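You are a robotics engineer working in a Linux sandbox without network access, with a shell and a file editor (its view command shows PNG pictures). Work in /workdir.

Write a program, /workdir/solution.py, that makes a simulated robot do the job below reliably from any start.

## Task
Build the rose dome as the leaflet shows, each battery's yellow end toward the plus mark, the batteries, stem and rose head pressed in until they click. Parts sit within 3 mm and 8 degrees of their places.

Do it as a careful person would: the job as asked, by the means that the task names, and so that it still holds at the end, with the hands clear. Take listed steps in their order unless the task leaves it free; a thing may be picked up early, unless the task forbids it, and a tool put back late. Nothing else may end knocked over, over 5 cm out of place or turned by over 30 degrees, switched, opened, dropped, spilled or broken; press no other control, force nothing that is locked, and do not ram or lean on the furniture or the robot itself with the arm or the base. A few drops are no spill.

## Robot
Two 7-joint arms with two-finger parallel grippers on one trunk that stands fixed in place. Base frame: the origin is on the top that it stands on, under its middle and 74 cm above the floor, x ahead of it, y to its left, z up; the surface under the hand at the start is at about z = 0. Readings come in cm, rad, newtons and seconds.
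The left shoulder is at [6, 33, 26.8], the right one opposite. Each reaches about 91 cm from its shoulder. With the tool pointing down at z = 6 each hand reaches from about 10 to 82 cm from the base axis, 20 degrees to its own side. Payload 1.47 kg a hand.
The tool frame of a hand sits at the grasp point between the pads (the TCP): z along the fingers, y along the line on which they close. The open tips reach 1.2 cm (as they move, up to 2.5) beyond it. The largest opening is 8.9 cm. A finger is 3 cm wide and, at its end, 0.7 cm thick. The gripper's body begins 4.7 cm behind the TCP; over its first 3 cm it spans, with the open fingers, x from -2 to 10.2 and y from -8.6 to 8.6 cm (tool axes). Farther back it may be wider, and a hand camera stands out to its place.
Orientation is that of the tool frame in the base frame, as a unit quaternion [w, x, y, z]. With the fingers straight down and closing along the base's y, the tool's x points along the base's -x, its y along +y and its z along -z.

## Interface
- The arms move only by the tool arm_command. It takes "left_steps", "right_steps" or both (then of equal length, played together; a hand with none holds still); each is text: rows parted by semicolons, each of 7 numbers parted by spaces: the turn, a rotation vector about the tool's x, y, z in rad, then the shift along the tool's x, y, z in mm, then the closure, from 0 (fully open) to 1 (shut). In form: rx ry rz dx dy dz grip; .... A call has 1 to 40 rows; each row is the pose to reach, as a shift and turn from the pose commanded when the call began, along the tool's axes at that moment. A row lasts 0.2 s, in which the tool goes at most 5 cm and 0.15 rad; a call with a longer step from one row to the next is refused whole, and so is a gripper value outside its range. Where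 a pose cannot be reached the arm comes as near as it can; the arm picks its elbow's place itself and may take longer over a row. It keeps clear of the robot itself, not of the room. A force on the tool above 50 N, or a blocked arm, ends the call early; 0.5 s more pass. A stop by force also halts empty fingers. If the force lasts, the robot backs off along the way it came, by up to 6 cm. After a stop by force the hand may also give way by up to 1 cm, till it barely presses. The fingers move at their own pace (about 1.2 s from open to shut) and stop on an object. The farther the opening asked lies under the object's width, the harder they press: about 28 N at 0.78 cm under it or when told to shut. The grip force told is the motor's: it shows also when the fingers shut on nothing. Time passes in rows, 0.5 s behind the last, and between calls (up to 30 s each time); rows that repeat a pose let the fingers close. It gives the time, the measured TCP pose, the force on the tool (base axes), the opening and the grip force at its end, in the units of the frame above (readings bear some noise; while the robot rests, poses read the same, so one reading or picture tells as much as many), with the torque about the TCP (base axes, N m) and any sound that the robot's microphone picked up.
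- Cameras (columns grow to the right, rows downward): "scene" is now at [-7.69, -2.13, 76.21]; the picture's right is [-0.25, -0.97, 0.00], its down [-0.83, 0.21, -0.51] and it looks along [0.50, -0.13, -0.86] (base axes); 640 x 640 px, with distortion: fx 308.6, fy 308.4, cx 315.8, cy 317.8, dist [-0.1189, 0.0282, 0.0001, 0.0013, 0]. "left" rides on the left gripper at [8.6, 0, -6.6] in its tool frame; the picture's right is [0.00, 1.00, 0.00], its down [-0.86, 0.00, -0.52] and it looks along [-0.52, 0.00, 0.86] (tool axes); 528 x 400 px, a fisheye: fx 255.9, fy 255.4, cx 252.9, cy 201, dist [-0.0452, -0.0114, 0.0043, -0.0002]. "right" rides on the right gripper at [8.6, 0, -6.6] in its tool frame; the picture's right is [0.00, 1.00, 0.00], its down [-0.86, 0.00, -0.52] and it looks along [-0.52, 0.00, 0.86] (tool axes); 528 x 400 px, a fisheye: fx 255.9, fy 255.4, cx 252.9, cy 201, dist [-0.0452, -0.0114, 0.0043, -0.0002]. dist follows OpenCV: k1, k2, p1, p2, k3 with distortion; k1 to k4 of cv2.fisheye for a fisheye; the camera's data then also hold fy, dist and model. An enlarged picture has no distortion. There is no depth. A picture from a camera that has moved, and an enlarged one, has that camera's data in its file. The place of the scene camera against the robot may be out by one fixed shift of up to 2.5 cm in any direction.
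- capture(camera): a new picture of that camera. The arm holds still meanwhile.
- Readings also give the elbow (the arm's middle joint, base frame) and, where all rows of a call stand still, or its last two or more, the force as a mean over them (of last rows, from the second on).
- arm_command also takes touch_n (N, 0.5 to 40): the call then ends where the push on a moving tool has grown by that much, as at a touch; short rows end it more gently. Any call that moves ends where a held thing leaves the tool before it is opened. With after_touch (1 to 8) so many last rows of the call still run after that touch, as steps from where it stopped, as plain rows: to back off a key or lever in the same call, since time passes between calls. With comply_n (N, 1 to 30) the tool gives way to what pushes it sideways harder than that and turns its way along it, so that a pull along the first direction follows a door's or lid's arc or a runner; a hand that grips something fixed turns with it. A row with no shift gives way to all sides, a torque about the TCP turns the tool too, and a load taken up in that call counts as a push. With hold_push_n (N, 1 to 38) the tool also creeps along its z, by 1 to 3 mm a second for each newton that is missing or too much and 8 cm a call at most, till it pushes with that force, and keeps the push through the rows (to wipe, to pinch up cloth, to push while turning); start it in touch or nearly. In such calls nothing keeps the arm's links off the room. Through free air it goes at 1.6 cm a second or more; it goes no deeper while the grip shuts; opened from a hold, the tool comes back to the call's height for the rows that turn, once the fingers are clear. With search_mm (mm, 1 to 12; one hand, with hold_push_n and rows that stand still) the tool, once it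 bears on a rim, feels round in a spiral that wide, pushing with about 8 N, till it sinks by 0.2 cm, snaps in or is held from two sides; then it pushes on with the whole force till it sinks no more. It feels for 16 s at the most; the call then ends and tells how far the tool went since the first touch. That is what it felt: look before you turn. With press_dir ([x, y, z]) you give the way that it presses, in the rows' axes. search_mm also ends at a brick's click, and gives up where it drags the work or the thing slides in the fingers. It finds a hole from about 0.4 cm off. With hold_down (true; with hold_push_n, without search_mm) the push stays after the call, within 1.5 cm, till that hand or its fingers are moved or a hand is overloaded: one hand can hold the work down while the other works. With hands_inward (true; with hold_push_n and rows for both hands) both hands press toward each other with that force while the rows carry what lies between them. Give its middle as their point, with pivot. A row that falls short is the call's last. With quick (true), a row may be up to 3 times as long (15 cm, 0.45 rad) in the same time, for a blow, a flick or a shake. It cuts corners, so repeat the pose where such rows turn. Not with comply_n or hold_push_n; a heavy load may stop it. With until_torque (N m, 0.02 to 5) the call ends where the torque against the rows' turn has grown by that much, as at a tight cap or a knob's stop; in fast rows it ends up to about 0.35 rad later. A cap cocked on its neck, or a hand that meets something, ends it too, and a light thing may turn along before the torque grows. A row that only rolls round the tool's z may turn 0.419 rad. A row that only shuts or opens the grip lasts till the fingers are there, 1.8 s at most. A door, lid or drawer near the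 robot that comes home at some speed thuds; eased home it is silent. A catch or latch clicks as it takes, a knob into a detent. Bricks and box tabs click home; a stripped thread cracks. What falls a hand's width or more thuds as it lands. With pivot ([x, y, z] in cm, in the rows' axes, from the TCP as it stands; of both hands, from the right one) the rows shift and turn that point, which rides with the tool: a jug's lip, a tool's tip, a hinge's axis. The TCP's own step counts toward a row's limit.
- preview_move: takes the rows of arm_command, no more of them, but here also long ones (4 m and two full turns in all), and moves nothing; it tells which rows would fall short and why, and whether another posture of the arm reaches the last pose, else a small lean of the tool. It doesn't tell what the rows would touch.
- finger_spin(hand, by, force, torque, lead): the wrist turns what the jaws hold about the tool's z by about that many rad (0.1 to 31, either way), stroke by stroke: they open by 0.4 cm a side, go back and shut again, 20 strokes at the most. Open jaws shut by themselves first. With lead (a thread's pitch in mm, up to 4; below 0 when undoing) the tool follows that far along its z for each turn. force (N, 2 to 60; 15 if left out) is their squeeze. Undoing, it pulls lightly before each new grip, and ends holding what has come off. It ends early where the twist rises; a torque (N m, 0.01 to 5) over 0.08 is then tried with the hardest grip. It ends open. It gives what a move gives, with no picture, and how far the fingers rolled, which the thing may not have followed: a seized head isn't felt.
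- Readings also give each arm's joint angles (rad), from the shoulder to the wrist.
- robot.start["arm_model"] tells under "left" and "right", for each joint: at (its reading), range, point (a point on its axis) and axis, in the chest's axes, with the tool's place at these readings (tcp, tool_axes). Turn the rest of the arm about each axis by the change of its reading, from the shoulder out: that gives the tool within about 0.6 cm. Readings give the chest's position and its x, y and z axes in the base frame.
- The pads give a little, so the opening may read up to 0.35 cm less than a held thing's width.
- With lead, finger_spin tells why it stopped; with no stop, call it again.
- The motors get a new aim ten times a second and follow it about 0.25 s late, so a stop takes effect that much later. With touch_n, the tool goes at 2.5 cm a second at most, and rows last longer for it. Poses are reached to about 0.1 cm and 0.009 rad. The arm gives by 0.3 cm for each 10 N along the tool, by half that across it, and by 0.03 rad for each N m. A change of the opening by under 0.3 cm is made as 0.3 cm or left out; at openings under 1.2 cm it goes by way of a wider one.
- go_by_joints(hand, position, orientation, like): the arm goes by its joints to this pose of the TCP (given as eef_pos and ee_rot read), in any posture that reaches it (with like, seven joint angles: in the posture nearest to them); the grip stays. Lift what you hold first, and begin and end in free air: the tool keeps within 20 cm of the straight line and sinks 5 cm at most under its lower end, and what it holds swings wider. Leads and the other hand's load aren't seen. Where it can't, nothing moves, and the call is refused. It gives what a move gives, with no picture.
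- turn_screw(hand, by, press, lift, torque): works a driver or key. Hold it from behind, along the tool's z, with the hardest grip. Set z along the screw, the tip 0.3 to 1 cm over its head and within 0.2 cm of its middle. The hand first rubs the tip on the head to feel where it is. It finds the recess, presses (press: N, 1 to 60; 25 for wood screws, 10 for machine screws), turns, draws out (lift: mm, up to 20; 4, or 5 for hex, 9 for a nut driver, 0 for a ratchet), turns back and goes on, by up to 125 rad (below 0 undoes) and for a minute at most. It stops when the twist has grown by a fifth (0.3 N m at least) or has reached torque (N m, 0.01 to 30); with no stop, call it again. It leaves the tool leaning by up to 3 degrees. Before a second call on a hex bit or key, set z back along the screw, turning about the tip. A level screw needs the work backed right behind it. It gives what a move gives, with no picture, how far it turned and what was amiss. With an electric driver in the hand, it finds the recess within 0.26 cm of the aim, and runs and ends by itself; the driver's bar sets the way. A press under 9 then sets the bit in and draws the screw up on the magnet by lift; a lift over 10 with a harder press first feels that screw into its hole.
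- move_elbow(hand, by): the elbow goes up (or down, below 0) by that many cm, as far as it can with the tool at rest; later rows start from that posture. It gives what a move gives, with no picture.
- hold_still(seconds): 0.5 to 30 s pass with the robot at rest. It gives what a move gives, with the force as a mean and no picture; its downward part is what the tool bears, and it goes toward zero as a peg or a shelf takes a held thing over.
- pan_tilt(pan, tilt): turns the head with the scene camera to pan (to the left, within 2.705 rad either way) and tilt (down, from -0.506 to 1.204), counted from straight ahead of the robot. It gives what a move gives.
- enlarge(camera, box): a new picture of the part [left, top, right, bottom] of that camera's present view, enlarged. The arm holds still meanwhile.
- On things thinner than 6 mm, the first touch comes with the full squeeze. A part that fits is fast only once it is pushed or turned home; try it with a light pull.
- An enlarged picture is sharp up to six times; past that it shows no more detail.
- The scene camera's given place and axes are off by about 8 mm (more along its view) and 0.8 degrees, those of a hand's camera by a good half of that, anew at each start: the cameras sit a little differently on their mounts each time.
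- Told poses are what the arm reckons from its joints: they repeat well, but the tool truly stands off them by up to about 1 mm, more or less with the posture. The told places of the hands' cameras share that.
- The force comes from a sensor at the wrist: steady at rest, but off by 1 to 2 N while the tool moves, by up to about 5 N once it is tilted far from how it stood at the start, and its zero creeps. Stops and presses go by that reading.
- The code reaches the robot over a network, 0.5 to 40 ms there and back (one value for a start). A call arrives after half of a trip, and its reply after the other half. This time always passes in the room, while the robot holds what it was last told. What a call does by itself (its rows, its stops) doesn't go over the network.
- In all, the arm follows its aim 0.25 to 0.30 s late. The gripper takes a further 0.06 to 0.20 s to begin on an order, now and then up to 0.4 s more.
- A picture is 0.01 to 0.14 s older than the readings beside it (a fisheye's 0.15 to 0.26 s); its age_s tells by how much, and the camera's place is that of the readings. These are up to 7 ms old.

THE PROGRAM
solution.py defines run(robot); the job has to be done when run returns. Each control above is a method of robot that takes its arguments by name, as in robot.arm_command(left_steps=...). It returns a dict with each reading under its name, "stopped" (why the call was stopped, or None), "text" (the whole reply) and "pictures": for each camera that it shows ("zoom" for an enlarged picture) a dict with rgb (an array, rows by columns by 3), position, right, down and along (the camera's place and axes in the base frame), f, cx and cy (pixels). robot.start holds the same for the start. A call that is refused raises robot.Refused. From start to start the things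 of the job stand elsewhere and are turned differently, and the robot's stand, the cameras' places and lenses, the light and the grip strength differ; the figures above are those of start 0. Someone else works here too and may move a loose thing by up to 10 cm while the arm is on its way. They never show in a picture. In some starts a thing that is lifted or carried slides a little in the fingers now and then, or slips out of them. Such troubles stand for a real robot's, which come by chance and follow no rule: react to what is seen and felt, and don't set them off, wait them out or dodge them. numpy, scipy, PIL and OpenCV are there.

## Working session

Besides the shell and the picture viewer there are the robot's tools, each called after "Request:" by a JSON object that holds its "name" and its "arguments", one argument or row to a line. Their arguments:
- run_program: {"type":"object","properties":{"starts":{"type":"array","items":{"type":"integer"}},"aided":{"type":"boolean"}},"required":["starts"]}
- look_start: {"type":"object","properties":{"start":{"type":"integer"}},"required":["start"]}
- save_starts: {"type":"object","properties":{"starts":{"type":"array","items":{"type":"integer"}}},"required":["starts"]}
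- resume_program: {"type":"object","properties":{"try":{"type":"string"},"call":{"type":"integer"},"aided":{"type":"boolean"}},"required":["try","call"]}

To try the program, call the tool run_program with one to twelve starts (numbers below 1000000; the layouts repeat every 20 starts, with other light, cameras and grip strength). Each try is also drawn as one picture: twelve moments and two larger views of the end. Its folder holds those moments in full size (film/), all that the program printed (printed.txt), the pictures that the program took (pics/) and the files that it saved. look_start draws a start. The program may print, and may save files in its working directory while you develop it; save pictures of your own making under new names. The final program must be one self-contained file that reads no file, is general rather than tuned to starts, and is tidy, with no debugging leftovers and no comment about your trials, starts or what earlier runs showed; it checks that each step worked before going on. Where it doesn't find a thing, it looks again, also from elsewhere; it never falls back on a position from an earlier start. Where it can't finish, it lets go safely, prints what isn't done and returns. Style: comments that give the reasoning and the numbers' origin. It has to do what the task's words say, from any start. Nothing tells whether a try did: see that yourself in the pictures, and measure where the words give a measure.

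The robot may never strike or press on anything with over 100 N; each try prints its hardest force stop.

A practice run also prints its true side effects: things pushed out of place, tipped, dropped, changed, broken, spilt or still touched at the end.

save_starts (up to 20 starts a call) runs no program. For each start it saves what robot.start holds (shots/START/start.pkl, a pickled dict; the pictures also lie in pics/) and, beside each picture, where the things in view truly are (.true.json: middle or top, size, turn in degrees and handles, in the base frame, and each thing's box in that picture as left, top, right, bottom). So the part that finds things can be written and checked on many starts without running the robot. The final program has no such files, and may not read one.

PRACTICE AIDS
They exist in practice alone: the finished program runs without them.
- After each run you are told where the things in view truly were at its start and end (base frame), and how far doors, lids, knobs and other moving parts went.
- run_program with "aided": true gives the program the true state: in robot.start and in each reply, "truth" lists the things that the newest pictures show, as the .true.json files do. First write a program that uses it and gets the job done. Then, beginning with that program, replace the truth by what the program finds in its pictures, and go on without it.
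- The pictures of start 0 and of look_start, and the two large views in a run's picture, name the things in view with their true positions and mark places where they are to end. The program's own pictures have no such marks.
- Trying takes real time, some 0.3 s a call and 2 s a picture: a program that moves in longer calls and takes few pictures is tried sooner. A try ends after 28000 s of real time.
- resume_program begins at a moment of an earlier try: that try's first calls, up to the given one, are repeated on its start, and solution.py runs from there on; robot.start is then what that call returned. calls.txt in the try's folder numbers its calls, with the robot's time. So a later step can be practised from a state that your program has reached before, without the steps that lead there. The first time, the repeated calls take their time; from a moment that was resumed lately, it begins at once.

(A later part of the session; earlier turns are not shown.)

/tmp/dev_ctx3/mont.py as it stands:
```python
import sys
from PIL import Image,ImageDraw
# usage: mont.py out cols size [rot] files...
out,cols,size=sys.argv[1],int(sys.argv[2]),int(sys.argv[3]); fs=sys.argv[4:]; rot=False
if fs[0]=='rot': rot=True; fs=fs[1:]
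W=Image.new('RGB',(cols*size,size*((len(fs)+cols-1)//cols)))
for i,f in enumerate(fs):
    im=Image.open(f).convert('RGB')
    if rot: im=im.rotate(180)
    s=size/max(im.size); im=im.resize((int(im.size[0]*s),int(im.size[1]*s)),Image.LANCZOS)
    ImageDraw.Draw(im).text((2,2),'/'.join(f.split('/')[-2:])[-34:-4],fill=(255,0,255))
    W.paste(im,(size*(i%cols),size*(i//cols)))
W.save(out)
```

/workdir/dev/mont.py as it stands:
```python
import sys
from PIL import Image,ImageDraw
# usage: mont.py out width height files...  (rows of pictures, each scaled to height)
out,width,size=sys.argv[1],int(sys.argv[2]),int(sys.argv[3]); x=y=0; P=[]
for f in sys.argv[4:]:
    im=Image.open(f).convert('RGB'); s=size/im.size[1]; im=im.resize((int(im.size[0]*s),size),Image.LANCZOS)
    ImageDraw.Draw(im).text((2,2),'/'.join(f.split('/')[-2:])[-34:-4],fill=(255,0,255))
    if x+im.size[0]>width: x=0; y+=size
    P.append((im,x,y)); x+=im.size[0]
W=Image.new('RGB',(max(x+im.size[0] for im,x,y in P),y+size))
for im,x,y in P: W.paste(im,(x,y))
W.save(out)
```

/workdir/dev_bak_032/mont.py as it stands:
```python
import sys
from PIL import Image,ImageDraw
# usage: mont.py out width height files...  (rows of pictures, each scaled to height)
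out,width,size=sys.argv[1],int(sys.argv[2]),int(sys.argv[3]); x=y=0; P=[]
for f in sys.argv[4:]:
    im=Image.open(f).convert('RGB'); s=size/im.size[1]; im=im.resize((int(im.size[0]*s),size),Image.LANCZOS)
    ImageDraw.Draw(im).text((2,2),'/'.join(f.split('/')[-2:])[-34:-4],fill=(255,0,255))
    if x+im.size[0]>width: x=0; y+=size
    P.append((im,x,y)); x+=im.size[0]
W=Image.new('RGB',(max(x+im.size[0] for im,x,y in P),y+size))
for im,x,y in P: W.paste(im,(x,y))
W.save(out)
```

Request:
{"name": "run_program", "arguments": {
  "starts": [83,85,1001,1103,1107,1113,1208,1216,1305,1311,1409,1417],
  "aided": true
}}

```text
start 83: the program ran to its end; ended at 735 s after 577 calls; force stops 0; side effects: none; picture: runs/036_start83/film.png
truly, at the start (base frame, cm): marble dome base middle [42.8, 1.6, 3.2], turned 41.0 degrees; moss cover middle [11.3, -12.4, 2.0], turned 71.0 degrees; light ring middle [64.5, 31.7, 0.6], turned 3.0 degrees; large leaf pair middle [9.4, 13.4, 0.9], turned 48.0 degrees; small leaf trio middle [33.8, 56.5, 0.9], turned 41.0 degrees; sepal star middle [45.1, 18.6, 0.6], turned -162.0 degrees; clear dome middle [45.4, -23.5, 10.4], turned 5.0 degrees; satin bow middle [30.3, -19.8, 1.4], turned 59.0 degrees; battery middle [22.0, -8.4, 0.7], turned 127.0 degrees; battery middle [28.2, -7.0, 0.7], turned 64.0 degrees; rose stem middle [47.8, 44.0, 5.1], turned -90.0 degrees; silk rose head middle [31.9, 17.7, 2.2], turned 167.0 degrees; battery rest middle [26.5, 21.2, 0.6], turned -95.0 degrees; peg board middle [43.8, 35.5, 1.4], turned -90.0 degrees; leaflet middle [68.2, -4.4, 13.3], turned -90.0 degrees
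truly, at the end (base frame, cm): marble dome base middle [42.5, 1.8, 3.2], turned 40.0 degrees; moss cover middle [42.4, 1.7, 4.4], turned 117.0 degrees; light ring middle [42.3, 1.8, 5.8], turned -53.0 degrees; large leaf pair middle [42.5, 1.7, 7.8], turned -140.0 degrees; small leaf trio middle [42.5, 1.1, 9.5], turned -81.0 degrees; sepal star middle [42.3, 1.7, 11.0], turned -177.0 degrees; clear dome middle [42.3, 1.7, 12.0], turned 23.0 degrees; satin bow middle [42.3, 1.7, 21.0], turned 34.0 degrees; battery middle [44.3, -0.5, 3.4], turned 40.0 degrees; battery middle [40.6, 4.0, 3.5], turned 40.0 degrees; rose stem middle [42.5, 1.8, 8.7], turned -117.0 degrees; silk rose head middle [42.5, 1.9, 14.7], turned 24.0 degrees
The rose dome is built.

start 85: the program ran to its end; ended at 841 s after 665 calls; force stops 0; side effects: none; picture: runs/036_start85/film.png
truly, at the start (base frame, cm): marble dome base middle [38.6, -12.0, 3.2], turned -7.0 degrees; moss cover middle [20.1, -19.7, 2.0], turned -148.0 degrees; light ring middle [22.4, -0.5, 0.6], turned -76.0 degrees; large leaf pair middle [30.7, 30.4, 0.9], turned 85.0 degrees; small leaf trio middle [44.0, 38.1, 1.9], turned -176.0 degrees; sepal star middle [8.4, 14.2, 0.6], turned 98.0 degrees; clear dome middle [44.5, -35.6, 10.4], turned 102.0 degrees; satin bow middle [28.9, -34.9, 1.4], turned -120.0 degrees; battery middle [40.7, 4.4, 0.7], turned 104.0 degrees; battery middle [11.7, -0.9, 0.7], turned 143.0 degrees; rose stem middle [48.3, 42.4, 5.1], turned -87.0 degrees; silk rose head middle [21.6, 15.7, 3.2], turned -121.0 degrees; leaflet middle [60.7, -2.0, 13.3], turned -90.0 degrees; battery rest middle [22.1, 15.6, 0.6], turned -86.0 degrees; peg board middle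 [44.7, 33.7, 1.4], turned -87.0 degrees
truly, at the end (base frame, cm): marble dome base middle [38.6, -11.9, 3.2], turned -7.0 degrees; moss cover middle [38.6, -12.0, 4.4], turned -109.0 degrees; light ring middle [38.6, -12.0, 5.8], turned -52.0 degrees; large leaf pair middle [38.6, -11.9, 7.8], turned -7.0 degrees; small leaf trio middle [38.4, -11.4, 9.5], turned 112.0 degrees; sepal star middle [38.5, -11.8, 11.0], turned 136.0 degrees; clear dome middle [38.4, -12.0, 12.0], turned 117.0 degrees; satin bow middle [38.5, -11.9, 21.0], turned -12.0 degrees; battery middle [38.9, -9.0, 3.5], turned -7.0 degrees; battery middle [38.2, -14.8, 3.5], turned -7.0 degrees; rose stem middle [38.6, -11.9, 8.7], turned -95.0 degrees; silk rose head middle [38.6, -11.8, 14.7], turned 9.0 degrees
battery: the battery has slipped out of the fingers
moss cover: the fingers closed to 0.0 cm, and not on it
leaf trio: the fingers met something on their way down
rose head: the rose head has slipped out of the fingers
The rose dome is built.

start 1001: the program crashed; ended at 220 s after 162 calls; force stops 0; side effects: none; picture: runs/036_start1001/film.png
truly, at the start (base frame, cm): marble dome base middle [33.2, 2.5, 3.2], turned -170.0 degrees; moss cover middle [17.3, -16.1, 2.0], turned -151.0 degrees; light ring middle [29.4, 28.4, 0.6], turned -151.0 degrees; large leaf pair middle [19.1, 30.6, 0.9], turned -153.0 degrees; small leaf trio middle [34.9, 46.8, 1.0], turned -14.0 degrees; sepal star middle [48.6, 11.6, 0.6], turned 72.0 degrees; clear dome middle [38.7, -14.6, 10.4], turned -169.0 degrees; satin bow middle [33.0, -33.3, 1.4], turned -67.0 degrees; battery middle [15.7, 1.4, 0.7], turned -145.0 degrees; battery middle [46.6, 5.3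, 0.7], turned 97.0 degrees; rose stem middle [47.8, 44.0, 5.1], turned -90.0 degrees; silk rose head middle [57.7, 44.0, 2.0], turned -12.0 degrees; battery rest middle [28.3, 19.5, 0.6], turned -90.0 degrees; peg board middle [43.8, 35.5, 1.4], turned -90.0 degrees; leaflet middle [63.9, 8.1, 13.3], turned -90.0 degrees
truly, at the end (base frame, cm): marble dome base middle [33.2, 2.5, 3.2], turned -170.0 degrees; moss cover middle [33.2, 2.6, 4.4], turned -119.0 degrees; light ring middle [35.5, 3.8, 6.3], turned -174.0 degrees; large leaf pair middle [19.1, 30.6, 0.9], turned -153.0 degrees; small leaf trio middle [34.9, 46.8, 1.0], turned -14.0 degrees; sepal star middle [48.6, 11.6, 0.6], turned 72.0 degrees; clear dome middle [38.7, -14.6, 10.4], turned -169.0 degrees; satin bow middle [33.0, -33.3, 1.4], turned -67.0 degrees; battery middle [15.7, 1.4, 0.7], turned -145.0 degrees; battery middle [46.6, 5.3, 0.7], turned 97.0 degrees; rose stem middle [47.8, 44.0, 5.1], turned -90.0 degrees; silk rose head middle [57.7, 44.0, 2.0], turned -12.0 degrees; battery rest middle [28.3, 19.5, 0.6], turned -90.0 degrees; leaflet middle [63.9, 8.1, 13.3], turned -90.0 degrees
Traceback (most recent call last):
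  File "solution.py", line 2080, in run
    if not experiment(job):   #D
           ~~~~~~~~~~^^^^^
  File "solution.py", line 2160, in experiment
    c=np.array(t['centre']); j.overhead(hand,c); vs=[hand.shot(at_height(c,0),22),hand.shot(c,9)]; hand.set_gap(5)
                             ~~~~~~~~~~^^^^^^^^
  File "solution.py", line 1542, in overhead
    self.park(hand.other)
    ~~~~~~~~~^^^^^^^^^^^^
  File "solution.py", line 1537, in park
    if length(hand.pose.p - place) > 5 and hand.go([[Pose(place, pointing_down(side))] for side in ROUND]) is None:
              ^^^^^^^^^
  File "solution.py", line 285, in pose
    w, x, y, z = self.reading("ee_rot")
                 ~~~~~~~~~~~~^^^^^^^^^^
  File "solution.py", line 281, in reading
    return self.cell.last[f"{self.name}_{what}"]
           ~~~~~~~~~~~~~~^^^^^^^^^^^^^^^^^^^^^^^
KeyError: 'left_ee_rot'

start 1103: the program crashed; ended at 286 s after 216 calls; force stops 0; side effects: none; picture: runs/036_start1103/film.png
truly, at the start (base frame, cm): marble dome base middle [42.8, 1.6, 3.2], turned 41.0 degrees; moss cover middle [11.3, -12.4, 2.0], turned 71.0 degrees; light ring middle [64.5, 31.7, 0.6], turned 3.0 degrees; large leaf pair middle [9.4, 13.4, 0.9], turned 48.0 degrees; small leaf trio middle [33.8, 56.5, 0.9], turned 41.0 degrees; sepal star middle [45.1, 18.6, 0.6], turned -162.0 degrees; clear dome middle [45.4, -23.5, 10.4], turned 5.0 degrees; satin bow middle [30.3, -19.8, 1.4], turned 59.0 degrees; battery middle [22.0, -8.4, 0.7], turned 127.0 degrees; battery middle [28.2, -7.0, 0.7], turned 64.0 degrees; rose stem middle [47.8, 44.0, 5.1], turned -90.0 degrees; silk rose head middle [31.9, 17.7, 2.2], turned 167.0 degrees; battery rest middle [26.5, 21.2, 0.6],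 turned -95.0 degrees; peg board middle [43.8, 35.5, 1.4], turned -90.0 degrees; leaflet middle [68.2, -4.4, 13.3], turned -90.0 degrees
truly, at the end (base frame, cm): marble dome base middle [42.2, 1.8, 3.2], turned 41.0 degrees; moss cover middle [42.3, 1.8, 4.4], turned 117.0 degrees; light ring middle [42.4, 1.8, 5.8], turned -49.0 degrees; large leaf pair middle [9.4, 13.4, 0.9], turned 48.0 degrees; small leaf trio middle [33.8, 56.5, 0.9], turned 41.0 degrees; sepal star middle [45.1, 18.6, 0.6], turned -162.0 degrees; clear dome middle [45.4, -23.5, 10.4], turned 5.0 degrees; satin bow middle [30.3, -19.8, 1.4], turned 59.0 degrees; battery middle [22.0, -8.4, 0.7], turned 127.0 degrees; battery middle [28.2, -7.0, 0.7], turned 64.0 degrees; rose stem middle [42.2, 1.8, 8.7], turned -117.0 degrees; silk rose head middle [31.9, 17.7, 2.2], turned 167.0 degrees; battery rest middle [26.5, 21.2, 0.6], turned -95.0 degrees
Traceback (most recent call last):
  File "solution.py", line 2080, in run
    if not experiment(job):   #D
           ~~~~~~~~~~^^^^^
  File "solution.py", line 2156, in experiment
    hand=j.take(part,j.ways_in); j.line_up(hand,part)
                                 ~~~~~~~~~^^^^^^^^^^^
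  File "solution.py", line 1932, in line_up
    ways = [[pose * hand.held.inverse() for pose in way] for way in self.ways_in(part)]
                    ^^^^^^^^^
AttributeError: 'NoneType' object has no attribute 'held'

start 1107: the program crashed; ended at 292 s after 223 calls; force stops 0; side effects: none; picture: runs/036_start1107/film.png
truly, at the start (base frame, cm): marble dome base middle [35.3, -5.9, 3.2], turned -105.0 degrees; moss cover middle [24.0, -24.3, 2.0], turned 170.0 degrees; light ring middle [49.3, -14.1, 0.6], turned -114.0 degrees; large leaf pair middle [37.8, 35.4, 1.9], turned 38.0 degrees; small leaf trio middle [19.1, 0.2, 1.7], turned 66.0 degrees; sepal star middle [32.6, 11.4, 0.6], turned 79.0 degrees; clear dome middle [46.1, -28.0, 10.4], turned -1.0 degrees; satin bow middle [29.9, -40.0, 1.4], turned -153.0 degrees; battery middle [35.4, -21.6, 0.7], turned -40.0 degrees; battery middle [61.9, 25.4, 0.7], turned 120.0 degrees; rose stem middle [47.8, 34.0, 5.1], turned -90.0 degrees; silk rose head middle [23.4, 20.9, 2.0], turned -109.0 degrees; peg board middle [43.8, 25.5, 1.4], turned -90.0 degrees; leaflet middle [66.3, -3.3, 13.3], turned -87.0 degrees; battery rest middle [16.1, -0.3, 0.6], turned -87.0 degrees
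truly, at the end (base frame, cm): marble dome base middle [35.3, -5.9, 3.2], turned -105.0 degrees; moss cover middle [35.3, -5.9, 4.4], turned -153.0 degrees; light ring middle [50.1, -7.5, 0.6], turned -115.0 degrees; large leaf pair middle [45.2, -6.5, 0.9], turned -70.0 degrees; small leaf trio middle [19.1, 0.2, 1.7], turned 66.0 degrees; sepal star middle [32.6, 11.4, 0.6], turned 79.0 degrees; clear dome middle [46.1, -28.0, 10.4], turned -1.0 degrees; satin bow middle [29.9, -40.0, 1.4], turned -153.0 degrees; battery middle [35.4, -21.6, 0.7], turned -40.0 degrees; battery middle [61.9, 25.4, 0.7], turned 120.0 degrees; rose stem middle [35.3, -5.9, 8.7], turned -150.0 degrees; silk rose head middle [23.4, 20.9, 2.0], turned -109.0 degrees; battery rest middle [16.1, -0.3, 0.6], turned -87.0 degrees; leaflet middle [66.3, -3.3, 13.3], turned -87.0 degrees
Traceback (most recent call last):
  File "solution.py", line 2080, in run
    if not experiment(job):   #D
           ~~~~~~~~~~^^^^^
  File "solution.py", line 2160, in experiment
    c=np.array(t['centre']); j.overhead(hand,c); vs=[hand.shot(at_height(c,0),22),hand.shot(c,9)]; hand.set_gap(5)
                             ~~~~~~~~~~^^^^^^^^
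  File "solution.py", line 1542, in overhead
    self.park(hand.other)
    ~~~~~~~~~^^^^^^^^^^^^
  File "solution.py", line 1537, in park
    if length(hand.pose.p - place) > 5 and hand.go([[Pose(place, pointing_down(side))] for side in ROUND]) is None:
              ^^^^^^^^^
  File "solution.py", line 285, in pose
    w, x, y, z = self.reading("ee_rot")
                 ~~~~~~~~~~~~^^^^^^^^^^
  File "solution.py", line 281, in reading
    return self.cell.last[f"{self.name}_{what}"]
           ~~~~~~~~~~~~~~^^^^^^^^^^^^^^^^^^^^^^^
KeyError: 'left_ee_rot'

start 1113: the program crashed; ended at 323 s after 257 calls; force stops 0; side effects: none; picture: runs/036_start1113/film.png
truly, at the start (base frame, cm): marble dome base middle [36.9, -10.9, 3.2], turned 173.0 degrees; moss cover middle [11.8, -13.3, 2.0], turned 29.0 degrees; light ring middle [55.3, 23.8, 0.6], turned 51.0 degrees; large leaf pair middle [24.6, 38.0, 0.9], turned 131.0 degrees; small leaf trio middle [30.1, 26.6, 1.9], turned -60.0 degrees; sepal star middle [63.7, 31.2, 0.6], turned 20.0 degrees; clear dome middle [56.5, -32.5, 10.4], turned 104.0 degrees; satin bow middle [37.5, -38.4, 1.4], turned 18.0 degrees; battery middle [23.2, -9.9, 0.7], turned -36.0 degrees; battery middle [26.3, 6.6, 0.7], turned -41.0 degrees; rose stem middle [43.6, 41.2, 5.1], turned -101.0 degrees; silk rose head middle [50.3, 13.3, 2.0], turned 109.0 degrees; battery rest middle [28.3, 14.5, 0.6], turned -90.0 degrees; peg board middle [38.0, 33.7, 1.4], turned -101.0 degrees; leaflet middle [66.6, -2.3, 13.3], turned -92.0 degrees
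truly, at the end (base frame, cm): marble dome base middle [36.9, -10.9, 3.2], turned 173.0 degrees; moss cover middle [36.9, -10.9, 4.4], turned 44.0 degrees; light ring middle [36.9, -10.9, 5.8], turned -7.0 degrees; large leaf pair middle [33.7, 4.2, 0.9], turned -125.0 degrees; small leaf trio middle [30.0, 26.5, 1.9], turned -60.0 degrees; sepal star middle [63.7, 31.2, 0.6], turned 20.0 degrees; clear dome middle [56.5, -32.5, 10.4], turned 104.0 degrees; satin bow middle [37.5, -38.4, 1.4], turned 18.0 degrees; battery middle [23.2, -9.9, 0.7], turned -36.0 degrees; battery middle [26.3, 6.6, 0.7], turned -41.0 degrees; rose stem middle [36.9, -10.9, 8.7], turned -177.0 degrees; silk rose head middle [50.3, 13.3, 2.0], turned 109.0 degrees; leaflet middle [66.6, -2.3, 13.3], turned -92.0 degrees; battery rest middle [28.3, 14.5, 0.6], turned -90.0 degrees
Traceback (most recent call last):
  File "solution.py", line 2080, in run
    if not experiment(job):   #D
           ~~~~~~~~~~^^^^^
  File "solution.py", line 2160, in experiment
    c=np.array(t['centre']); j.overhead(hand,c); vs=[hand.shot(at_height(c,0),22),hand.shot(c,9)]; hand.set_gap(5)
                             ~~~~~~~~~~^^^^^^^^
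  File "solution.py", line 1542, in overhead
    self.park(hand.other)
    ~~~~~~~~~^^^^^^^^^^^^
  File "solution.py", line 1537, in park
    if length(hand.pose.p - place) > 5 and hand.go([[Pose(place, pointing_down(side))] for side in ROUND]) is None:
              ^^^^^^^^^
  File "solution.py", line 285, in pose
    w, x, y, z = self.reading("ee_rot")
                 ~~~~~~~~~~~~^^^^^^^^^^
  File "solution.py", line 281, in reading
    return self.cell.last[f"{self.name}_{what}"]
           ~~~~~~~~~~~~~~^^^^^^^^^^^^^^^^^^^^^^^
KeyError: 'left_ee_rot'

start 1208: the program ran to its end; ended at 477 s after 314 calls; force stops 0; side effects: none; picture: runs/036_start1208/film.png
truly, at the start (base frame, cm): marble dome base middle [37.1, 5.5, 3.2], turned 0.0 degrees; moss cover middle [15.7, -17.6, 2.0], turned 173.0 degrees; light ring middle [31.1, 31.8, 0.6], turned -12.0 degrees; large leaf pair middle [28.6, 39.5, 0.9], turned -180.0 degrees; small leaf trio middle [50.3, 33.0, 1.9], turned 12.0 degrees; sepal star middle [28.1, 19.5, 0.6], turned -150.0 degrees; clear dome middle [46.9, -32.9, 10.4], turned 84.0 degrees; satin bow middle [30.9, -27.7, 1.4], turned -34.0 degrees; battery middle [22.7, -2.4, 0.7], turned 111.0 degrees; battery middle [26.7, 25.3, 0.7], turned -167.0 degrees; rose stem middle [50.0, 43.4, 5.1], turned -95.0 degrees; silk rose head middle [8.7, 12.0, 2.0], turned 88.0 degrees; leaflet middle [58.4, 0.0, 13.3], turned -90.0 degrees; peg board middle [45.2, 35.3, 1.4], turned -95.0 degrees; battery rest middle [16.8, 9.5, 0.6], turned -60.0 degrees
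truly, at the end (base frame, cm): marble dome base middle [36.7, 5.9, 3.2], turned 0.0 degrees; moss cover middle [36.6, 6.0, 4.4], turned 125.0 degrees; light ring middle [31.2, 31.9, 0.6], turned -11.0 degrees; large leaf pair middle [28.7, 39.4, 0.9], turned 176.0 degrees; small leaf trio middle [50.2, 33.0, 1.9], turned 6.0 degrees; sepal star middle [32.5, 15.0, 0.6], turned -150.0 degrees; clear dome middle [46.9, -32.9, 10.4], turned 84.0 degrees; satin bow middle [30.9, -27.7, 1.4], turned -34.0 degrees; battery middle [22.7, -2.4, 0.7], turned 111.0 degrees; battery middle [26.7, 25.3, 0.7], turned -167.0 degrees; rose stem middle [50.1, 43.3, 5.1], turned -96.0 degrees; silk rose head middle [8.7, 11.7, 2.0], turned 90.0 degrees
Not built in: battery, battery, moss cover, light ring, stem, leaf pair, leaf trio, sepal star, rose head, dome, bow.

start 1216: the program crashed; ended at 364 s after 285 calls; force stops 0; side effects: none; picture: runs/036_start1216/film.png
truly, at the start (base frame, cm): marble dome base middle [27.9, -2.3, 3.2], turned 149.0 degrees; moss cover middle [4.9, -16.2, 2.0], turned 17.0 degrees; light ring middle [39.0, -18.3, 0.6], turned 58.0 degrees; large leaf pair middle [55.6, 27.0, 0.9], turned -147.0 degrees; small leaf trio middle [40.4, 20.3, 1.9], turned 153.0 degrees; sepal star middle [44.1, -6.5, 0.6], turned 32.0 degrees; clear dome middle [42.7, -35.9, 10.4], turned -149.0 degrees; satin bow middle [26.6, -36.6, 1.4], turned 23.0 degrees; battery middle [44.9, 9.4, 0.7], turned 155.0 degrees; battery middle [13.6, 11.0, 0.7], turned -57.0 degrees; rose stem middle [41.9, 40.0, 5.1], turned -88.0 degrees; silk rose head middle [34.5, 27.5, 3.3], turned -93.0 degrees; leaflet middle [60.7, -2.0, 13.3],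 turned -90.0 degrees; battery rest middle [23.3, 14.5, 0.6], turned -90.0 degrees; peg board middle [38.1, 31.4, 1.4], turned -88.0 degrees
truly, at the end (base frame, cm): marble dome base middle [27.8, -2.2, 3.2], turned 149.0 degrees; moss cover middle [27.9, -2.2, 4.4], turned -33.0 degrees; light ring middle [27.9, -2.3, 5.8], turned 59.0 degrees; large leaf pair middle [27.8, -2.3, 7.8], turned 142.0 degrees; small leaf trio middle [41.7, 3.0, 0.9], turned -51.0 degrees; sepal star middle [44.1, -6.5, 0.6], turned 32.0 degrees; clear dome middle [42.7, -35.9, 10.4], turned -149.0 degrees; satin bow middle [26.6, -36.6, 1.4], turned 23.0 degrees; battery middle [44.9, 9.4, 0.7], turned 155.0 degrees; battery middle [13.6, 11.0, 0.7], turned -57.0 degrees; rose stem middle [27.8, -2.2, 8.7], turned -166.0 degrees; silk rose head middle [34.4, 27.5, 3.3], turned -93.0 degrees; battery rest middle [23.3, 14.5, 0.6], turned -90.0 degrees; leaflet middle [60.7, -2.0, 13.3], turned -90.0 degrees; peg board middle [38.1, 31.4, 1.4], turned -88.0 degrees
Traceback (most recent call last):
  File "solution.py", line 2080, in run
    if not experiment(job):   #D
           ~~~~~~~~~~^^^^^
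  File "solution.py", line 2160, in experiment
    c=np.array(t['centre']); j.overhead(hand,c); vs=[hand.shot(at_height(c,0),22),hand.shot(c,9)]; hand.set_gap(5)
                             ~~~~~~~~~~^^^^^^^^
  File "solution.py", line 1542, in overhead
    self.park(hand.other)
    ~~~~~~~~~^^^^^^^^^^^^
  File "solution.py", line 1537, in park
    if length(hand.pose.p - place) > 5 and hand.go([[Pose(place, pointing_down(side))] for side in ROUND]) is None:
              ^^^^^^^^^
  File "solution.py", line 285, in pose
    w, x, y, z = self.reading("ee_rot")
                 ~~~~~~~~~~~~^^^^^^^^^^
  File "solution.py", line 281, in reading
    return self.cell.last[f"{self.name}_{what}"]
           ~~~~~~~~~~~~~~^^^^^^^^^^^^^^^^^^^^^^^
KeyError: 'right_ee_rot'

start 1305: the program crashed; ended at 445 s after 341 calls; force stops 0; side effects: none; picture: runs/036_start1305/film.png
truly, at the start (base frame, cm): marble dome base middle [38.6, -12.0, 3.2], turned -7.0 degrees; moss cover middle [20.1, -19.7, 2.0], turned -148.0 degrees; light ring middle [22.4, -0.5, 0.6], turned -76.0 degrees; large leaf pair middle [30.7, 30.4, 0.9], turned 85.0 degrees; small leaf trio middle [44.0, 38.1, 1.9], turned -176.0 degrees; sepal star middle [8.4, 14.2, 0.6], turned 98.0 degrees; clear dome middle [44.5, -35.6, 10.4], turned 102.0 degrees; satin bow middle [28.9, -34.9, 1.4], turned -120.0 degrees; battery middle [40.7, 4.4, 0.7], turned 104.0 degrees; battery middle [11.7, -0.9, 0.7], turned 143.0 degrees; rose stem middle [48.3, 42.4, 5.1], turned -87.0 degrees; silk rose head middle [21.6, 15.7, 3.2], turned -121.0 degrees; leaflet middle [60.7, -2.0, 13.3], turned -90.0 degrees; peg board middle [44.7, 33.7, 1.4], turned -87.0 degrees; battery rest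 middle [22.1, 15.6, 0.6], turned -86.0 degrees
truly, at the end (base frame, cm): marble dome base middle [38.6, -12.1, 3.2], turned -7.0 degrees; moss cover middle [38.7, -12.1, 4.4], turned -159.0 degrees; light ring middle [38.6, -12.0, 5.8], turned -52.0 degrees; large leaf pair middle [38.6, -12.0, 7.8], turned -8.0 degrees; small leaf trio middle [38.4, -11.5, 9.5], turned 113.0 degrees; sepal star middle [45.1, -24.3, 0.6], turned -126.0 degrees; clear dome middle [44.5, -35.6, 10.4], turned 102.0 degrees; satin bow middle [28.9, -34.9, 1.4], turned -120.0 degrees; battery middle [40.7, 4.4, 0.7], turned 104.0 degrees; battery middle [11.7, -0.9, 0.7], turned 143.0 degrees; rose stem middle [38.6, -12.1, 8.7], turned -96.0 degrees; silk rose head middle [21.6, 15.7, 3.2], turned -121.0 degrees; leaflet middle [60.7, -2.0, 13.3], turned -90.0 degrees
Traceback (most recent call last):
  File "solution.py", line 2080, in run
    if not experiment(job):   #D
           ~~~~~~~~~~^^^^^
  File "solution.py", line 2160, in experiment
    c=np.array(t['centre']); j.overhead(hand,c); vs=[hand.shot(at_height(c,0),22),hand.shot(c,9)]; hand.set_gap(5)
                             ~~~~~~~~~~^^^^^^^^
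  File "solution.py", line 1542, in overhead
    self.park(hand.other)
    ~~~~~~~~~^^^^^^^^^^^^
  File "solution.py", line 1537, in park
    if length(hand.pose.p - place) > 5 and hand.go([[Pose(place, pointing_down(side))] for side in ROUND]) is None:
              ^^^^^^^^^
  File "solution.py", line 285, in pose
    w, x, y, z = self.reading("ee_rot")
                 ~~~~~~~~~~~~^^^^^^^^^^
  File "solution.py", line 281, in reading
    return self.cell.last[f"{self.name}_{what}"]
           ~~~~~~~~~~~~~~^^^^^^^^^^^^^^^^^^^^^^^
KeyError: 'left_ee_rot'

start 1311: the program crashed; ended at 605 s after 397 calls; force stops 0; side effects: none; picture: runs/036_start1311/film.png
truly, at the start (base frame, cm): marble dome base middle [36.3, -1.8, 3.2], turned -92.0 degrees; moss cover middle [17.6, -21.7, 2.0], turned 163.0 degrees; light ring middle [11.2, 6.8, 0.6], turned -155.0 degrees; large leaf pair middle [46.0, 42.0, 1.9], turned -80.0 degrees; small leaf trio middle [35.5, 23.5, 0.9], turned 0.0 degrees; sepal star middle [21.6, 23.7, 0.6], turned -110.0 degrees; clear dome middle [47.1, -26.4, 10.4], turned 115.0 degrees; satin bow middle [30.8, -43.3, 1.4], turned -133.0 degrees; battery middle [30.3, -14.4, 0.7], turned 160.0 degrees; battery middle [43.6, 11.6, 0.7], turned 29.0 degrees; rose stem middle [53.2, 42.0, 5.1], turned -86.0 degrees; silk rose head middle [60.4, 29.7, 2.3], turned 23.0 degrees; peg board middle [49.7, 33.3, 1.4], turned -86.0 degrees; battery rest middle [28.3, 14.5, 0.6], turned -90.0 degrees; leaflet middle [67.8, -7.0, 13.3], turned -92.0 degrees
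truly, at the end (base frame, cm): marble dome base middle [36.0, -3.5, 3.2], turned -104.0 degrees; moss cover middle [36.0, -3.5, 4.4], turned 54.0 degrees; light ring middle [36.1, -3.5, 5.8], turned 121.0 degrees; large leaf pair middle [36.1, -3.5, 7.8], turned -92.0 degrees; small leaf trio middle [36.6, -3.3, 9.5], turned 22.0 degrees; sepal star middle [26.2, -6.9, 0.5], turned -95.0 degrees; clear dome middle [47.1, -26.4, 10.4], turned 115.0 degrees; satin bow middle [30.8, -43.3, 1.4], turned -133.0 degrees; battery middle [30.3, -14.4, 0.7], turned 160.0 degrees; battery middle [43.6, 11.6, 0.7], turned 29.0 degrees; rose stem middle [36.0, -3.5, 8.7], turned -147.0 degrees; silk rose head middle [60.4, 29.7, 2.3], turned 23.0 degrees; battery rest middle [28.3, 14.5, 0.6], turned -90.0 degrees
Traceback (most recent call last):
  File "solution.py", line 2080, in run
    if not experiment(job):   #D
           ~~~~~~~~~~^^^^^
  File "solution.py", line 2160, in experiment
    c=np.array(t['centre']); j.overhead(hand,c); vs=[hand.shot(at_height(c,0),22),hand.shot(c,9)]; hand.set_gap(5)
                             ~~~~~~~~~~^^^^^^^^
  File "solution.py", line 1542, in overhead
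    self.park(hand.other)
    ~~~~~~~~~^^^^^^^^^^^^
  File "solution.py", line 1537, in park
    if length(hand.pose.p - place) > 5 and hand.go([[Pose(place, pointing_down(side))] for side in ROUND]) is None:
              ^^^^^^^^^
  File "solution.py", line 285, in pose
    w, x, y, z = self.reading("ee_rot")
                 ~~~~~~~~~~~~^^^^^^^^^^
  File "solution.py", line 281, in reading
    return self.cell.last[f"{self.name}_{what}"]
           ~~~~~~~~~~~~~~^^^^^^^^^^^^^^^^^^^^^^^
KeyError: 'left_ee_rot'

start 1409: the program crashed; ended at 188 s after 135 calls; force stops 0; side effects: none; picture: runs/036_start1409/film.png
truly, at the start (base frame, cm): marble dome base middle [19.4, -7.0, 3.2], turned 111.0 degrees; moss cover middle [46.6, -22.0, 2.0], turned -83.0 degrees; light ring middle [22.4, 21.9, 0.6], turned 113.0 degrees; large leaf pair middle [29.7, 37.5, 0.9], turned 95.0 degrees; small leaf trio middle [46.4, 27.4, 1.9], turned 97.0 degrees; sepal star middle [9.2, 8.1, 0.6], turned -16.0 degrees; clear dome middle [50.3, -40.8, 10.4], turned -104.0 degrees; satin bow middle [17.3, -43.4, 1.4], turned -154.0 degrees; battery middle [22.6, -25.4, 0.7], turned 20.0 degrees; battery middle [45.2, -6.1, 0.7], turned 23.0 degrees; rose stem middle [49.7, 36.7, 5.1], turned -89.0 degrees; silk rose head middle [50.4, 14.1, 2.5], turned -126.0 degrees; battery rest middle [28.3, 9.5, 0.6], turned -90.0 degrees; peg board middle [45.9, 28.1, 1.4], turned -89.0 degrees; leaflet middle [66.6, -6.9, 13.3], turned -93.0 degrees
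truly, at the end (base frame, cm): marble dome base middle [19.4, -7.0, 3.2], turned 111.0 degrees; moss cover middle [46.6, -22.0, 2.0], turned -83.0 degrees; light ring middle [22.4, 21.9, 0.6], turned 113.0 degrees; large leaf pair middle [29.7, 37.5, 0.9], turned 95.0 degrees; small leaf trio middle [46.4, 27.4, 1.9], turned 97.0 degrees; sepal star middle [9.2, 8.1, 0.6], turned -16.0 degrees; clear dome middle [50.3, -40.8, 10.4], turned -104.0 degrees; satin bow middle [17.3, -43.4, 1.4], turned -154.0 degrees; battery middle [20.7, -6.0, 3.3], turned 143.0 degrees; battery middle [43.7, 1.4, 0.7], turned 136.0 degrees; rose stem middle [49.7, 36.7, 5.1], turned -89.0 degrees; silk rose head middle [50.4, 14.1, 2.5], turned -126.0 degrees; battery rest middle [28.3, 9.5, 0.6], turned -90.0 degrees
Traceback (most recent call last):
  File "solution.py", line 2080, in run
    if not experiment(job):   #D
           ~~~~~~~~~~^^^^^
  File "solution.py", line 2160, in experiment
    c=np.array(t['centre']); j.overhead(hand,c); vs=[hand.shot(at_height(c,0),22),hand.shot(c,9)]; hand.set_gap(5)
                             ~~~~~~~~~~^^^^^^^^
  File "solution.py", line 1542, in overhead
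    self.park(hand.other)
    ~~~~~~~~~^^^^^^^^^^^^
  File "solution.py", line 1537, in park
    if length(hand.pose.p - place) > 5 and hand.go([[Pose(place, pointing_down(side))] for side in ROUND]) is None:
              ^^^^^^^^^
  File "solution.py", line 285, in pose
    w, x, y, z = self.reading("ee_rot")
                 ~~~~~~~~~~~~^^^^^^^^^^
  File "solution.py", line 281, in reading
    return self.cell.last[f"{self.name}_{what}"]
           ~~~~~~~~~~~~~~^^^^^^^^^^^^^^^^^^^^^^^
KeyError: 'right_ee_rot'

start 1417: the program crashed; ended at 153 s after 116 calls; force stops 0; side effects: none; picture: runs/036_start1417/film.png
truly, at the start (base frame, cm): marble dome base middle [35.3, -11.9, 3.2], turned -99.0 degrees; moss cover middle [24.7, -32.1, 2.0], turned -89.0 degrees; light ring middle [15.8, -10.7, 0.6], turned 175.0 degrees; large leaf pair middle [60.9, 26.4, 0.9], turned -89.0 degrees; small leaf trio middle [25.4, 30.6, 0.9], turned 151.0 degrees; sepal star middle [69.5, 22.2, 0.6], turned -156.0 degrees; clear dome middle [40.6, -29.5, 10.4], turned -89.0 degrees; satin bow middle [39.6, -56.1, 1.4], turned 63.0 degrees; battery middle [49.5, 2.2, 0.7], turned -22.0 degrees; battery middle [42.8, 6.5, 0.7], turned -64.0 degrees; rose stem middle [47.4, 33.9, 5.1], turned -89.0 degrees; silk rose head middle [19.9, 17.0, 2.0], turned -27.0 degrees; peg board middle [43.5, 25.4, 1.4], turned -89.0 degrees; battery rest middle [25.3, 11.6, 0.6], turned -78.0 degrees; leaflet middle [68.0, -9.7, 13.3], turned -91.0 degrees
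truly, at the end (base frame, cm): marble dome base middle [35.3, -11.9, 3.2], turned -99.0 degrees; moss cover middle [24.7, -32.1, 2.0], turned -89.0 degrees; light ring middle [15.8, -10.7, 0.6], turned 175.0 degrees; large leaf pair middle [60.9, 26.4, 0.9], turned -89.0 degrees; small leaf trio middle [25.4, 30.6, 0.9], turned 151.0 degrees; sepal star middle [69.5, 22.2, 0.6], turned -156.0 degrees; clear dome middle [40.6, -29.6, 10.4], turned -89.0 degrees; satin bow middle [39.6, -56.1, 1.4], turned 63.0 degrees; battery middle [49.5, 2.2, 0.7], turned -22.0 degrees; battery middle [34.4, -23.0, 0.7], turned 59.0 degrees; rose stem middle [47.4, 33.9, 5.1], turned -89.0 degrees; silk rose head middle [19.9, 17.0, 2.0], turned -27.0 degrees; battery rest middle [25.3, 11.6, 0.6], turned -78.0 degrees; leaflet middle [68.0, -9.7, 13.3], turned -91.0 degrees
Traceback (most recent call last):
  File "solution.py", line 2080, in run
    if not experiment(job):   #D
           ~~~~~~~~~~^^^^^
  File "solution.py", line 2160, in experiment
    c=np.array(t['centre']); j.overhead(hand,c); vs=[hand.shot(at_height(c,0),22),hand.shot(c,9)]; hand.set_gap(5)
                             ~~~~~~~~~~^^^^^^^^
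  File "solution.py", line 1542, in overhead
    self.park(hand.other)
    ~~~~~~~~~^^^^^^^^^^^^
  File "solution.py", line 1537, in park
    if length(hand.pose.p - place) > 5 and hand.go([[Pose(place, pointing_down(side))] for side in ROUND]) is None:
              ^^^^^^^^^
  File "solution.py", line 285, in pose
    w, x, y, z = self.reading("ee_rot")
                 ~~~~~~~~~~~~^^^^^^^^^^
  File "solution.py", line 281, in reading
    return self.cell.last[f"{self.name}_{what}"]
           ~~~~~~~~~~~~~~^^^^^^^^^^^^^^^^^^^^^^^
KeyError: 'right_ee_rot'
```

```bash
cd /workdir; python3 dev/sum.py runs/036_start8[35] | grep -E '^(##|dome|bow|head|battery)' | cut -c1-330; python3 dev/sum.py runs/036_start1208 runs/036_start1311  runs/036_start1103 | cut -c1-330; grep -h TRUE runs/036*/log.txt | cut -c1-200
```

```text
## 036_start83
battery: g.77 c1.45 b.82z.02 h[-.01 .03 .].79 v.54 p1.5 *snap p1.4 i[-.12 .05 -.03]t0.0 .61 L
battery: g.76 c1.45 b.76z-. h[-.02 .04 .].67 v.57 p5. *snap p4.6 i[.01 .06 -.03]t0.4 .58 L
head: g.89 g.00 c5.47 b.59z-.02 h[.1 -.1 -.16].00 v.76 *snap S[.01 -.01 .02] i[.47 -.02 .2]t0.0 .00 L
dome: g.75 c2.15 b.37z.01 h[.07 .03 -.01].72 v-.06 b.89z. i[-.11 -.01 .]t0.0 .87 R
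bow: g.83 c2.8 b.51z-.02 h[-.06 .04 .].42 v1.42 i[.02 -.04 -.03]t6.2 .45 <END 735.1>
## 036_start85
battery: g.79 c1.43 b.70z-. h[-.01 .03 .].91 v.6 p9.3 *snap p1.6 i[.14 .09 -.08]t0.3 .63 L
battery: g.63 c1.43 <SLIP battery [40.81 4.4 5.76] 0.0 21.3 stopped in row 6 (left hand): the held thing left the tool; the command> <TROUBLE battery the battery has slipped out of the fingers>
battery: <FIND battery> g.79 c1.43 b.77z-. h[-.08 .14 .].87 v.52 p5.3 *snap p4.6 i[-.04 . .01]t0.0 .76 L
head: g.00 g.92 c5.0 *thud <SLIP rose head [32.96 4.69 10.57] 0.76 1.5 stopped (right hand): the held thing left the tool; the commanded p> <TROUBLE rose head the rose head has slipped out of the fingers>
head: <FIND rose head> g.00 c5.05 b.47z-.01 h[.07 -.04 -.17].00 v.26 p6. *snap p12.7 i[.22 .17 .2]t0.0 .00 R
dome: g.78 c2.19 b.42z. h[.17 -.01 .].73 v-.05 b.86z. i[-.06 . -.]t0.0 .63 R
bow: g.74 c2.81 b.54z-.01 h[-. -.01 .].19 v.25 i[-.02 -.01 -.02]t4.7 .49 <END 841.4>
## 036_start1208
 tips right 1.0 free [-0.059, -0.048, 0.005] [-0.44 -0.49  0.37] tips left 1.0 free [-0.188, 0.014, -0.044] [0.1  0.52 0.32]
battery:
battery:
cover: g.78 c2.48 b.71z.02 h[-.11 -.01 -.].89 v1.75 v1.57 v1.56 S[-.62 .58 -.04] v.03 i[-.47 .51 .03]t0.0 .75 <TROUBLE it sits 0.7 cm and 0 degrees off its place>
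ring: g.98 c4.57 <TROUBLE the base is gone from where it was> v-.01
stem: g.85 c0.61 <TROUBLE the base is gone from where it was> v.02
pair: g.62 c2.12 <TROUBLE the base is gone from where it was> v.04
trio: g.63 c4.82 <TROUBLE the base is gone from where it was> v.01
star: g.56 c0.0 <TROUBLE the fingers closed to 0.0 cm, and not on it>
head: <MOVED sepal star [28.24 19.65 -0.13] [32.64 15.05 0. ]> !refused !SHORT g.69 c5.0 <TROUBLE the base is gone from where it was> !refused v.03
dome:
bow: <END 477.4>
## 036_start1311
 tips right 1.0 free [0.012, 0.038, -0.019] [-0.07 -0.11 -0.39] tips left 1.0 free [-0.0, -0.01, 0.018] [ 0.14 -0.65 -0.08]
battery:
battery:
cover: g.80 c2.41 b.77z.02 h[.04 .06 .02].78 v.15 i[-.04 .02 -.09]t0.0 .92 L
ring: g.99 c4.25 b.65z-.02 h[-.08 -.07 -.2].67 v.02 i[.03 -.03 -.01]t0.3 .00 R
stem: g.94 c0.61 b.58z-.03 h[-.07 .08 .].95 v.17 p23.8 *snap p26.5 i[.01 -.01 .02]t0.0 .88 L
pair: g.63 c2.07 b.65z-.03 h[.06 -.23 .].31 v5.81 S[-.34 .2 4.79] v4.79 v4.8 S[-.22 .27 4.67] v4.67 v4.68 S[-.54 -.49 4.57] v4.58 v4.6 S[-.44 -.65 4.49] v4.48 b.57z-.01 h[-.08 .03 -.].33 v5.75 S[-.29 .09 4.57] v4.57 v4.58 S[-.33 .3 4.24] v4.24 v4.25 S[-.5 .02 3.65] v3.65 v3.65 S[-.72 -.51 2.9] v2.91 b.65z-.01 h[-.21 .08 -.01].62
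trio: g.71 c4.96 b.62z-. h[.12 -.21 .01].58 v-.01 i[-.02 -.06 .04]t4.4 .65 R
star: g.61 c3.43 b.59z-.02 h[-.03 .11 .].61
## 036_start1103
 tips right 1.0 free [-0.038, -0.011, -0.023] [ 0.15 -0.04  0.22] tips left 1.0 free [0.019, -0.01, 0.014] [-0.01 -0.15  0.64]
battery:
battery:
cover: g.71 c2.48 b.91z. h[-. -.05 .01].82 v-.11 i[.02 .01 -.06]t0.0 .70 L
ring: g.99 c4.24 b.63z-.02 h[-.04 -.02 -.02].66 v-.14 i[.04 -.03 -.01]t0.3 .94 L
stem: g.97 c0.56 b.43z-.02 h[-.12 .09 .].94 v1.29 S[-.55 .19 .09] v.12 p15.3 *snap p17.3 i[-.57 .24 .02]t0.0 .51 <TROUBLE it sits 0.6 cm and 0 degrees off its place>
pair:
TRUE light ring {'name': 'light ring', 'centre': [35.5, 3.8, 6.3], 'size': [4.6, 4.6, 1.1], 'yaw': -174.0, 'tilt': 25, 'foot_top_z': [4.6, 8.0]} base [33.23  2.49 -0.01] -2.9767936610956625
TRUE leaf pair {'name': 'large leaf pair', 'centre': [45.2, -6.5, 0.9], 'size': [9.2, 3.0, 1.9], 'yaw': -70.0, 'tilt': 178, 'foot_top_z': [-0.1, 1.9]} base [35.28 -5.89 -0.03] -1.8347732368622918
TRUE leaf pair {'name': 'large leaf pair', 'centre': [33.7, 4.2, 0.9], 'size': [9.2, 3.0, 1.9], 'yaw': -125.0, 'tilt': 178, 'foot_top_z': [-0.1, 1.9]} base [ 36.96 -10.74   0.  ] 3.0122207030898074
TRUE leaf trio {'name': 'small leaf trio', 'centre': [41.7, 3.0, 0.9], 'size': [5.1, 5.5, 1.8], 'yaw': -51.0, 'tilt': 51, 'foot_top_z': [-2.5, 4.2]} base [27.84 -2.21 -0.01] 2.5957705933840565
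TRUE sepal star {'name': 'sepal star', 'centre': [45.1, -24.3, 0.6], 'size': [3.5, 3.6, 1.2], 'yaw': -126.0, 'tilt': 0, 'foot_top_z': [0.0, 1.2]} base [ 38.66 -11.97  -0.01] -0.1186075784098751
TRUE sepal star {'name': 'sepal star', 'centre': [26.2, -6.9, 0.5], 'size': [3.5, 3.6, 1.2], 'yaw': -95.0, 'tilt': 178, 'foot_top_z': [-0.1, 1.2]} base [35.87 -3.49 -0.03] -1.6053621255230845
TRUE battery {'name': 'battery', 'centre': [20.7, -6.0, 3.3], 'size': [4.9, 1.4, 1.5], 'yaw': 143.0, 'tilt': 142, 'foot_top_z': [2.1, 4.6]} base [19.36 -7.    0.03] 1.9290702727661877
TRUE battery {'name': 'battery', 'centre': [34.4, -23.0, 0.7], 'size': [4.9, 1.4, 1.5], 'yaw': 59.0, 'tilt': 16, 'foot_top_z': [-0.2, 1.6]} base [ 35.27 -11.88   0.05] -1.725441316929625
```

```bash
cd /workdir && sed -n '/===== leaf pair/,/===== leaf trio/p' runs/036_start1311/log.txt | grep -E '^(held|lowered|SEARCH|base|closed|gauge|inspect)' | cut -c1-150 | awk 'NR<=14 || /held|base|inspect/'; python3 dev/mont.py /tmp/a.jpg 1500 480 runs/036_start1311/s*held_pair* runs/036_start85/s*held_bow* runs/036_start85/s*inspect_bow*
```

```text
gauge [45.86 41.89  0.98] moved [-0.03 -0.06 -0.02] yaw 99.9 tilt 0.0 score 0.63
closed 2.07 27.8 off [-0.09  0.    0.03] F [-0.4 -0.4 -0.1]
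base [36.21 -1.79 -0.03] moved [-0.04  0.07 -0.03] yaw -92.0 score 0.65 top [ 0.03 -0.03 -0.  ] 0.96
held [ 0.06 -0.23  0.  ] [-0.27 -0.47  2.06] score 0.31 gap 1.97
lowered [ 0.09 -0.05  5.81] F [0.  0.  0.9] M [0.0, -0.01, -0.01] 1.97
SEARCH [-0.34  0.2   4.79]  stopped in row 3 (left hand): it sank and bears again, or is held from two sides; the commanded pose is now the measured o
lowered [-0.33  0.19  4.79] F [0.8 0.  0.7] M [-0.05, 0.03, -0.01] 1.97
lowered [-0.32  0.18  4.8 ] F [0.4 0.2 0.5] M [-0.07, 0.0, 0.0] 1.97
SEARCH [-0.22  0.27  4.67]  None
lowered [-0.21  0.3   4.67] F [ 0.6 -2.5  0.2] M [-0.09, 0.04, 0.0] 1.97
lowered [-0.21  0.28  4.68] F [ 0.3 -2.   0.6] M [-0.04, 0.03, 0.01] 1.97
SEARCH [-0.54 -0.49  4.57]  None
lowered [-0.46 -0.51  4.58] F [ 1.7 -1.6  0.4] M [-0.03, 0.18, -0.02] 1.97
lowered [-0.46 -0.54  4.6 ] F [ 0.9 -0.2  1.2] M [0.04, 0.21, -0.04] 1.97
base [36.2  -2.75 -0.01] moved [-0.04 -0.92  0.02] yaw -92.0 score 0.57 top [-0.01 -0.03 -0.01] 0.95
held [-0.08  0.03 -0.  ] [-0.37 -1.1   0.64] score 0.33 gap 2.01
SEARCH [-0.29  0.09  4.57]  stopped in row 3 (left hand): it sank and bears again, or is held from two sides; the commanded pose is now the measured o
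SEARCH [-0.5   0.02  3.65]  stopped in row 3 (left hand): it sank and bears again, or is held from two sides; the commanded pose is now the measured o
SEARCH [-0.72 -0.51  2.9 ]  stopped in row 3 (left hand): it sank and bears again, or is held from two sides; the commanded pose is now the measured o
base [35.92 -3.49 -0.01] moved [-0.27 -0.71  0.01] yaw -92.0 score 0.65 top [ 0.   -0.05 -0.01] 0.86
held [-0.21  0.08 -0.01] [-0.59 -2.79  1.86] score 0.62 gap 2.04
inspect [ 0.04 -0.   -0.01] turn 0.4 score 0.64
```

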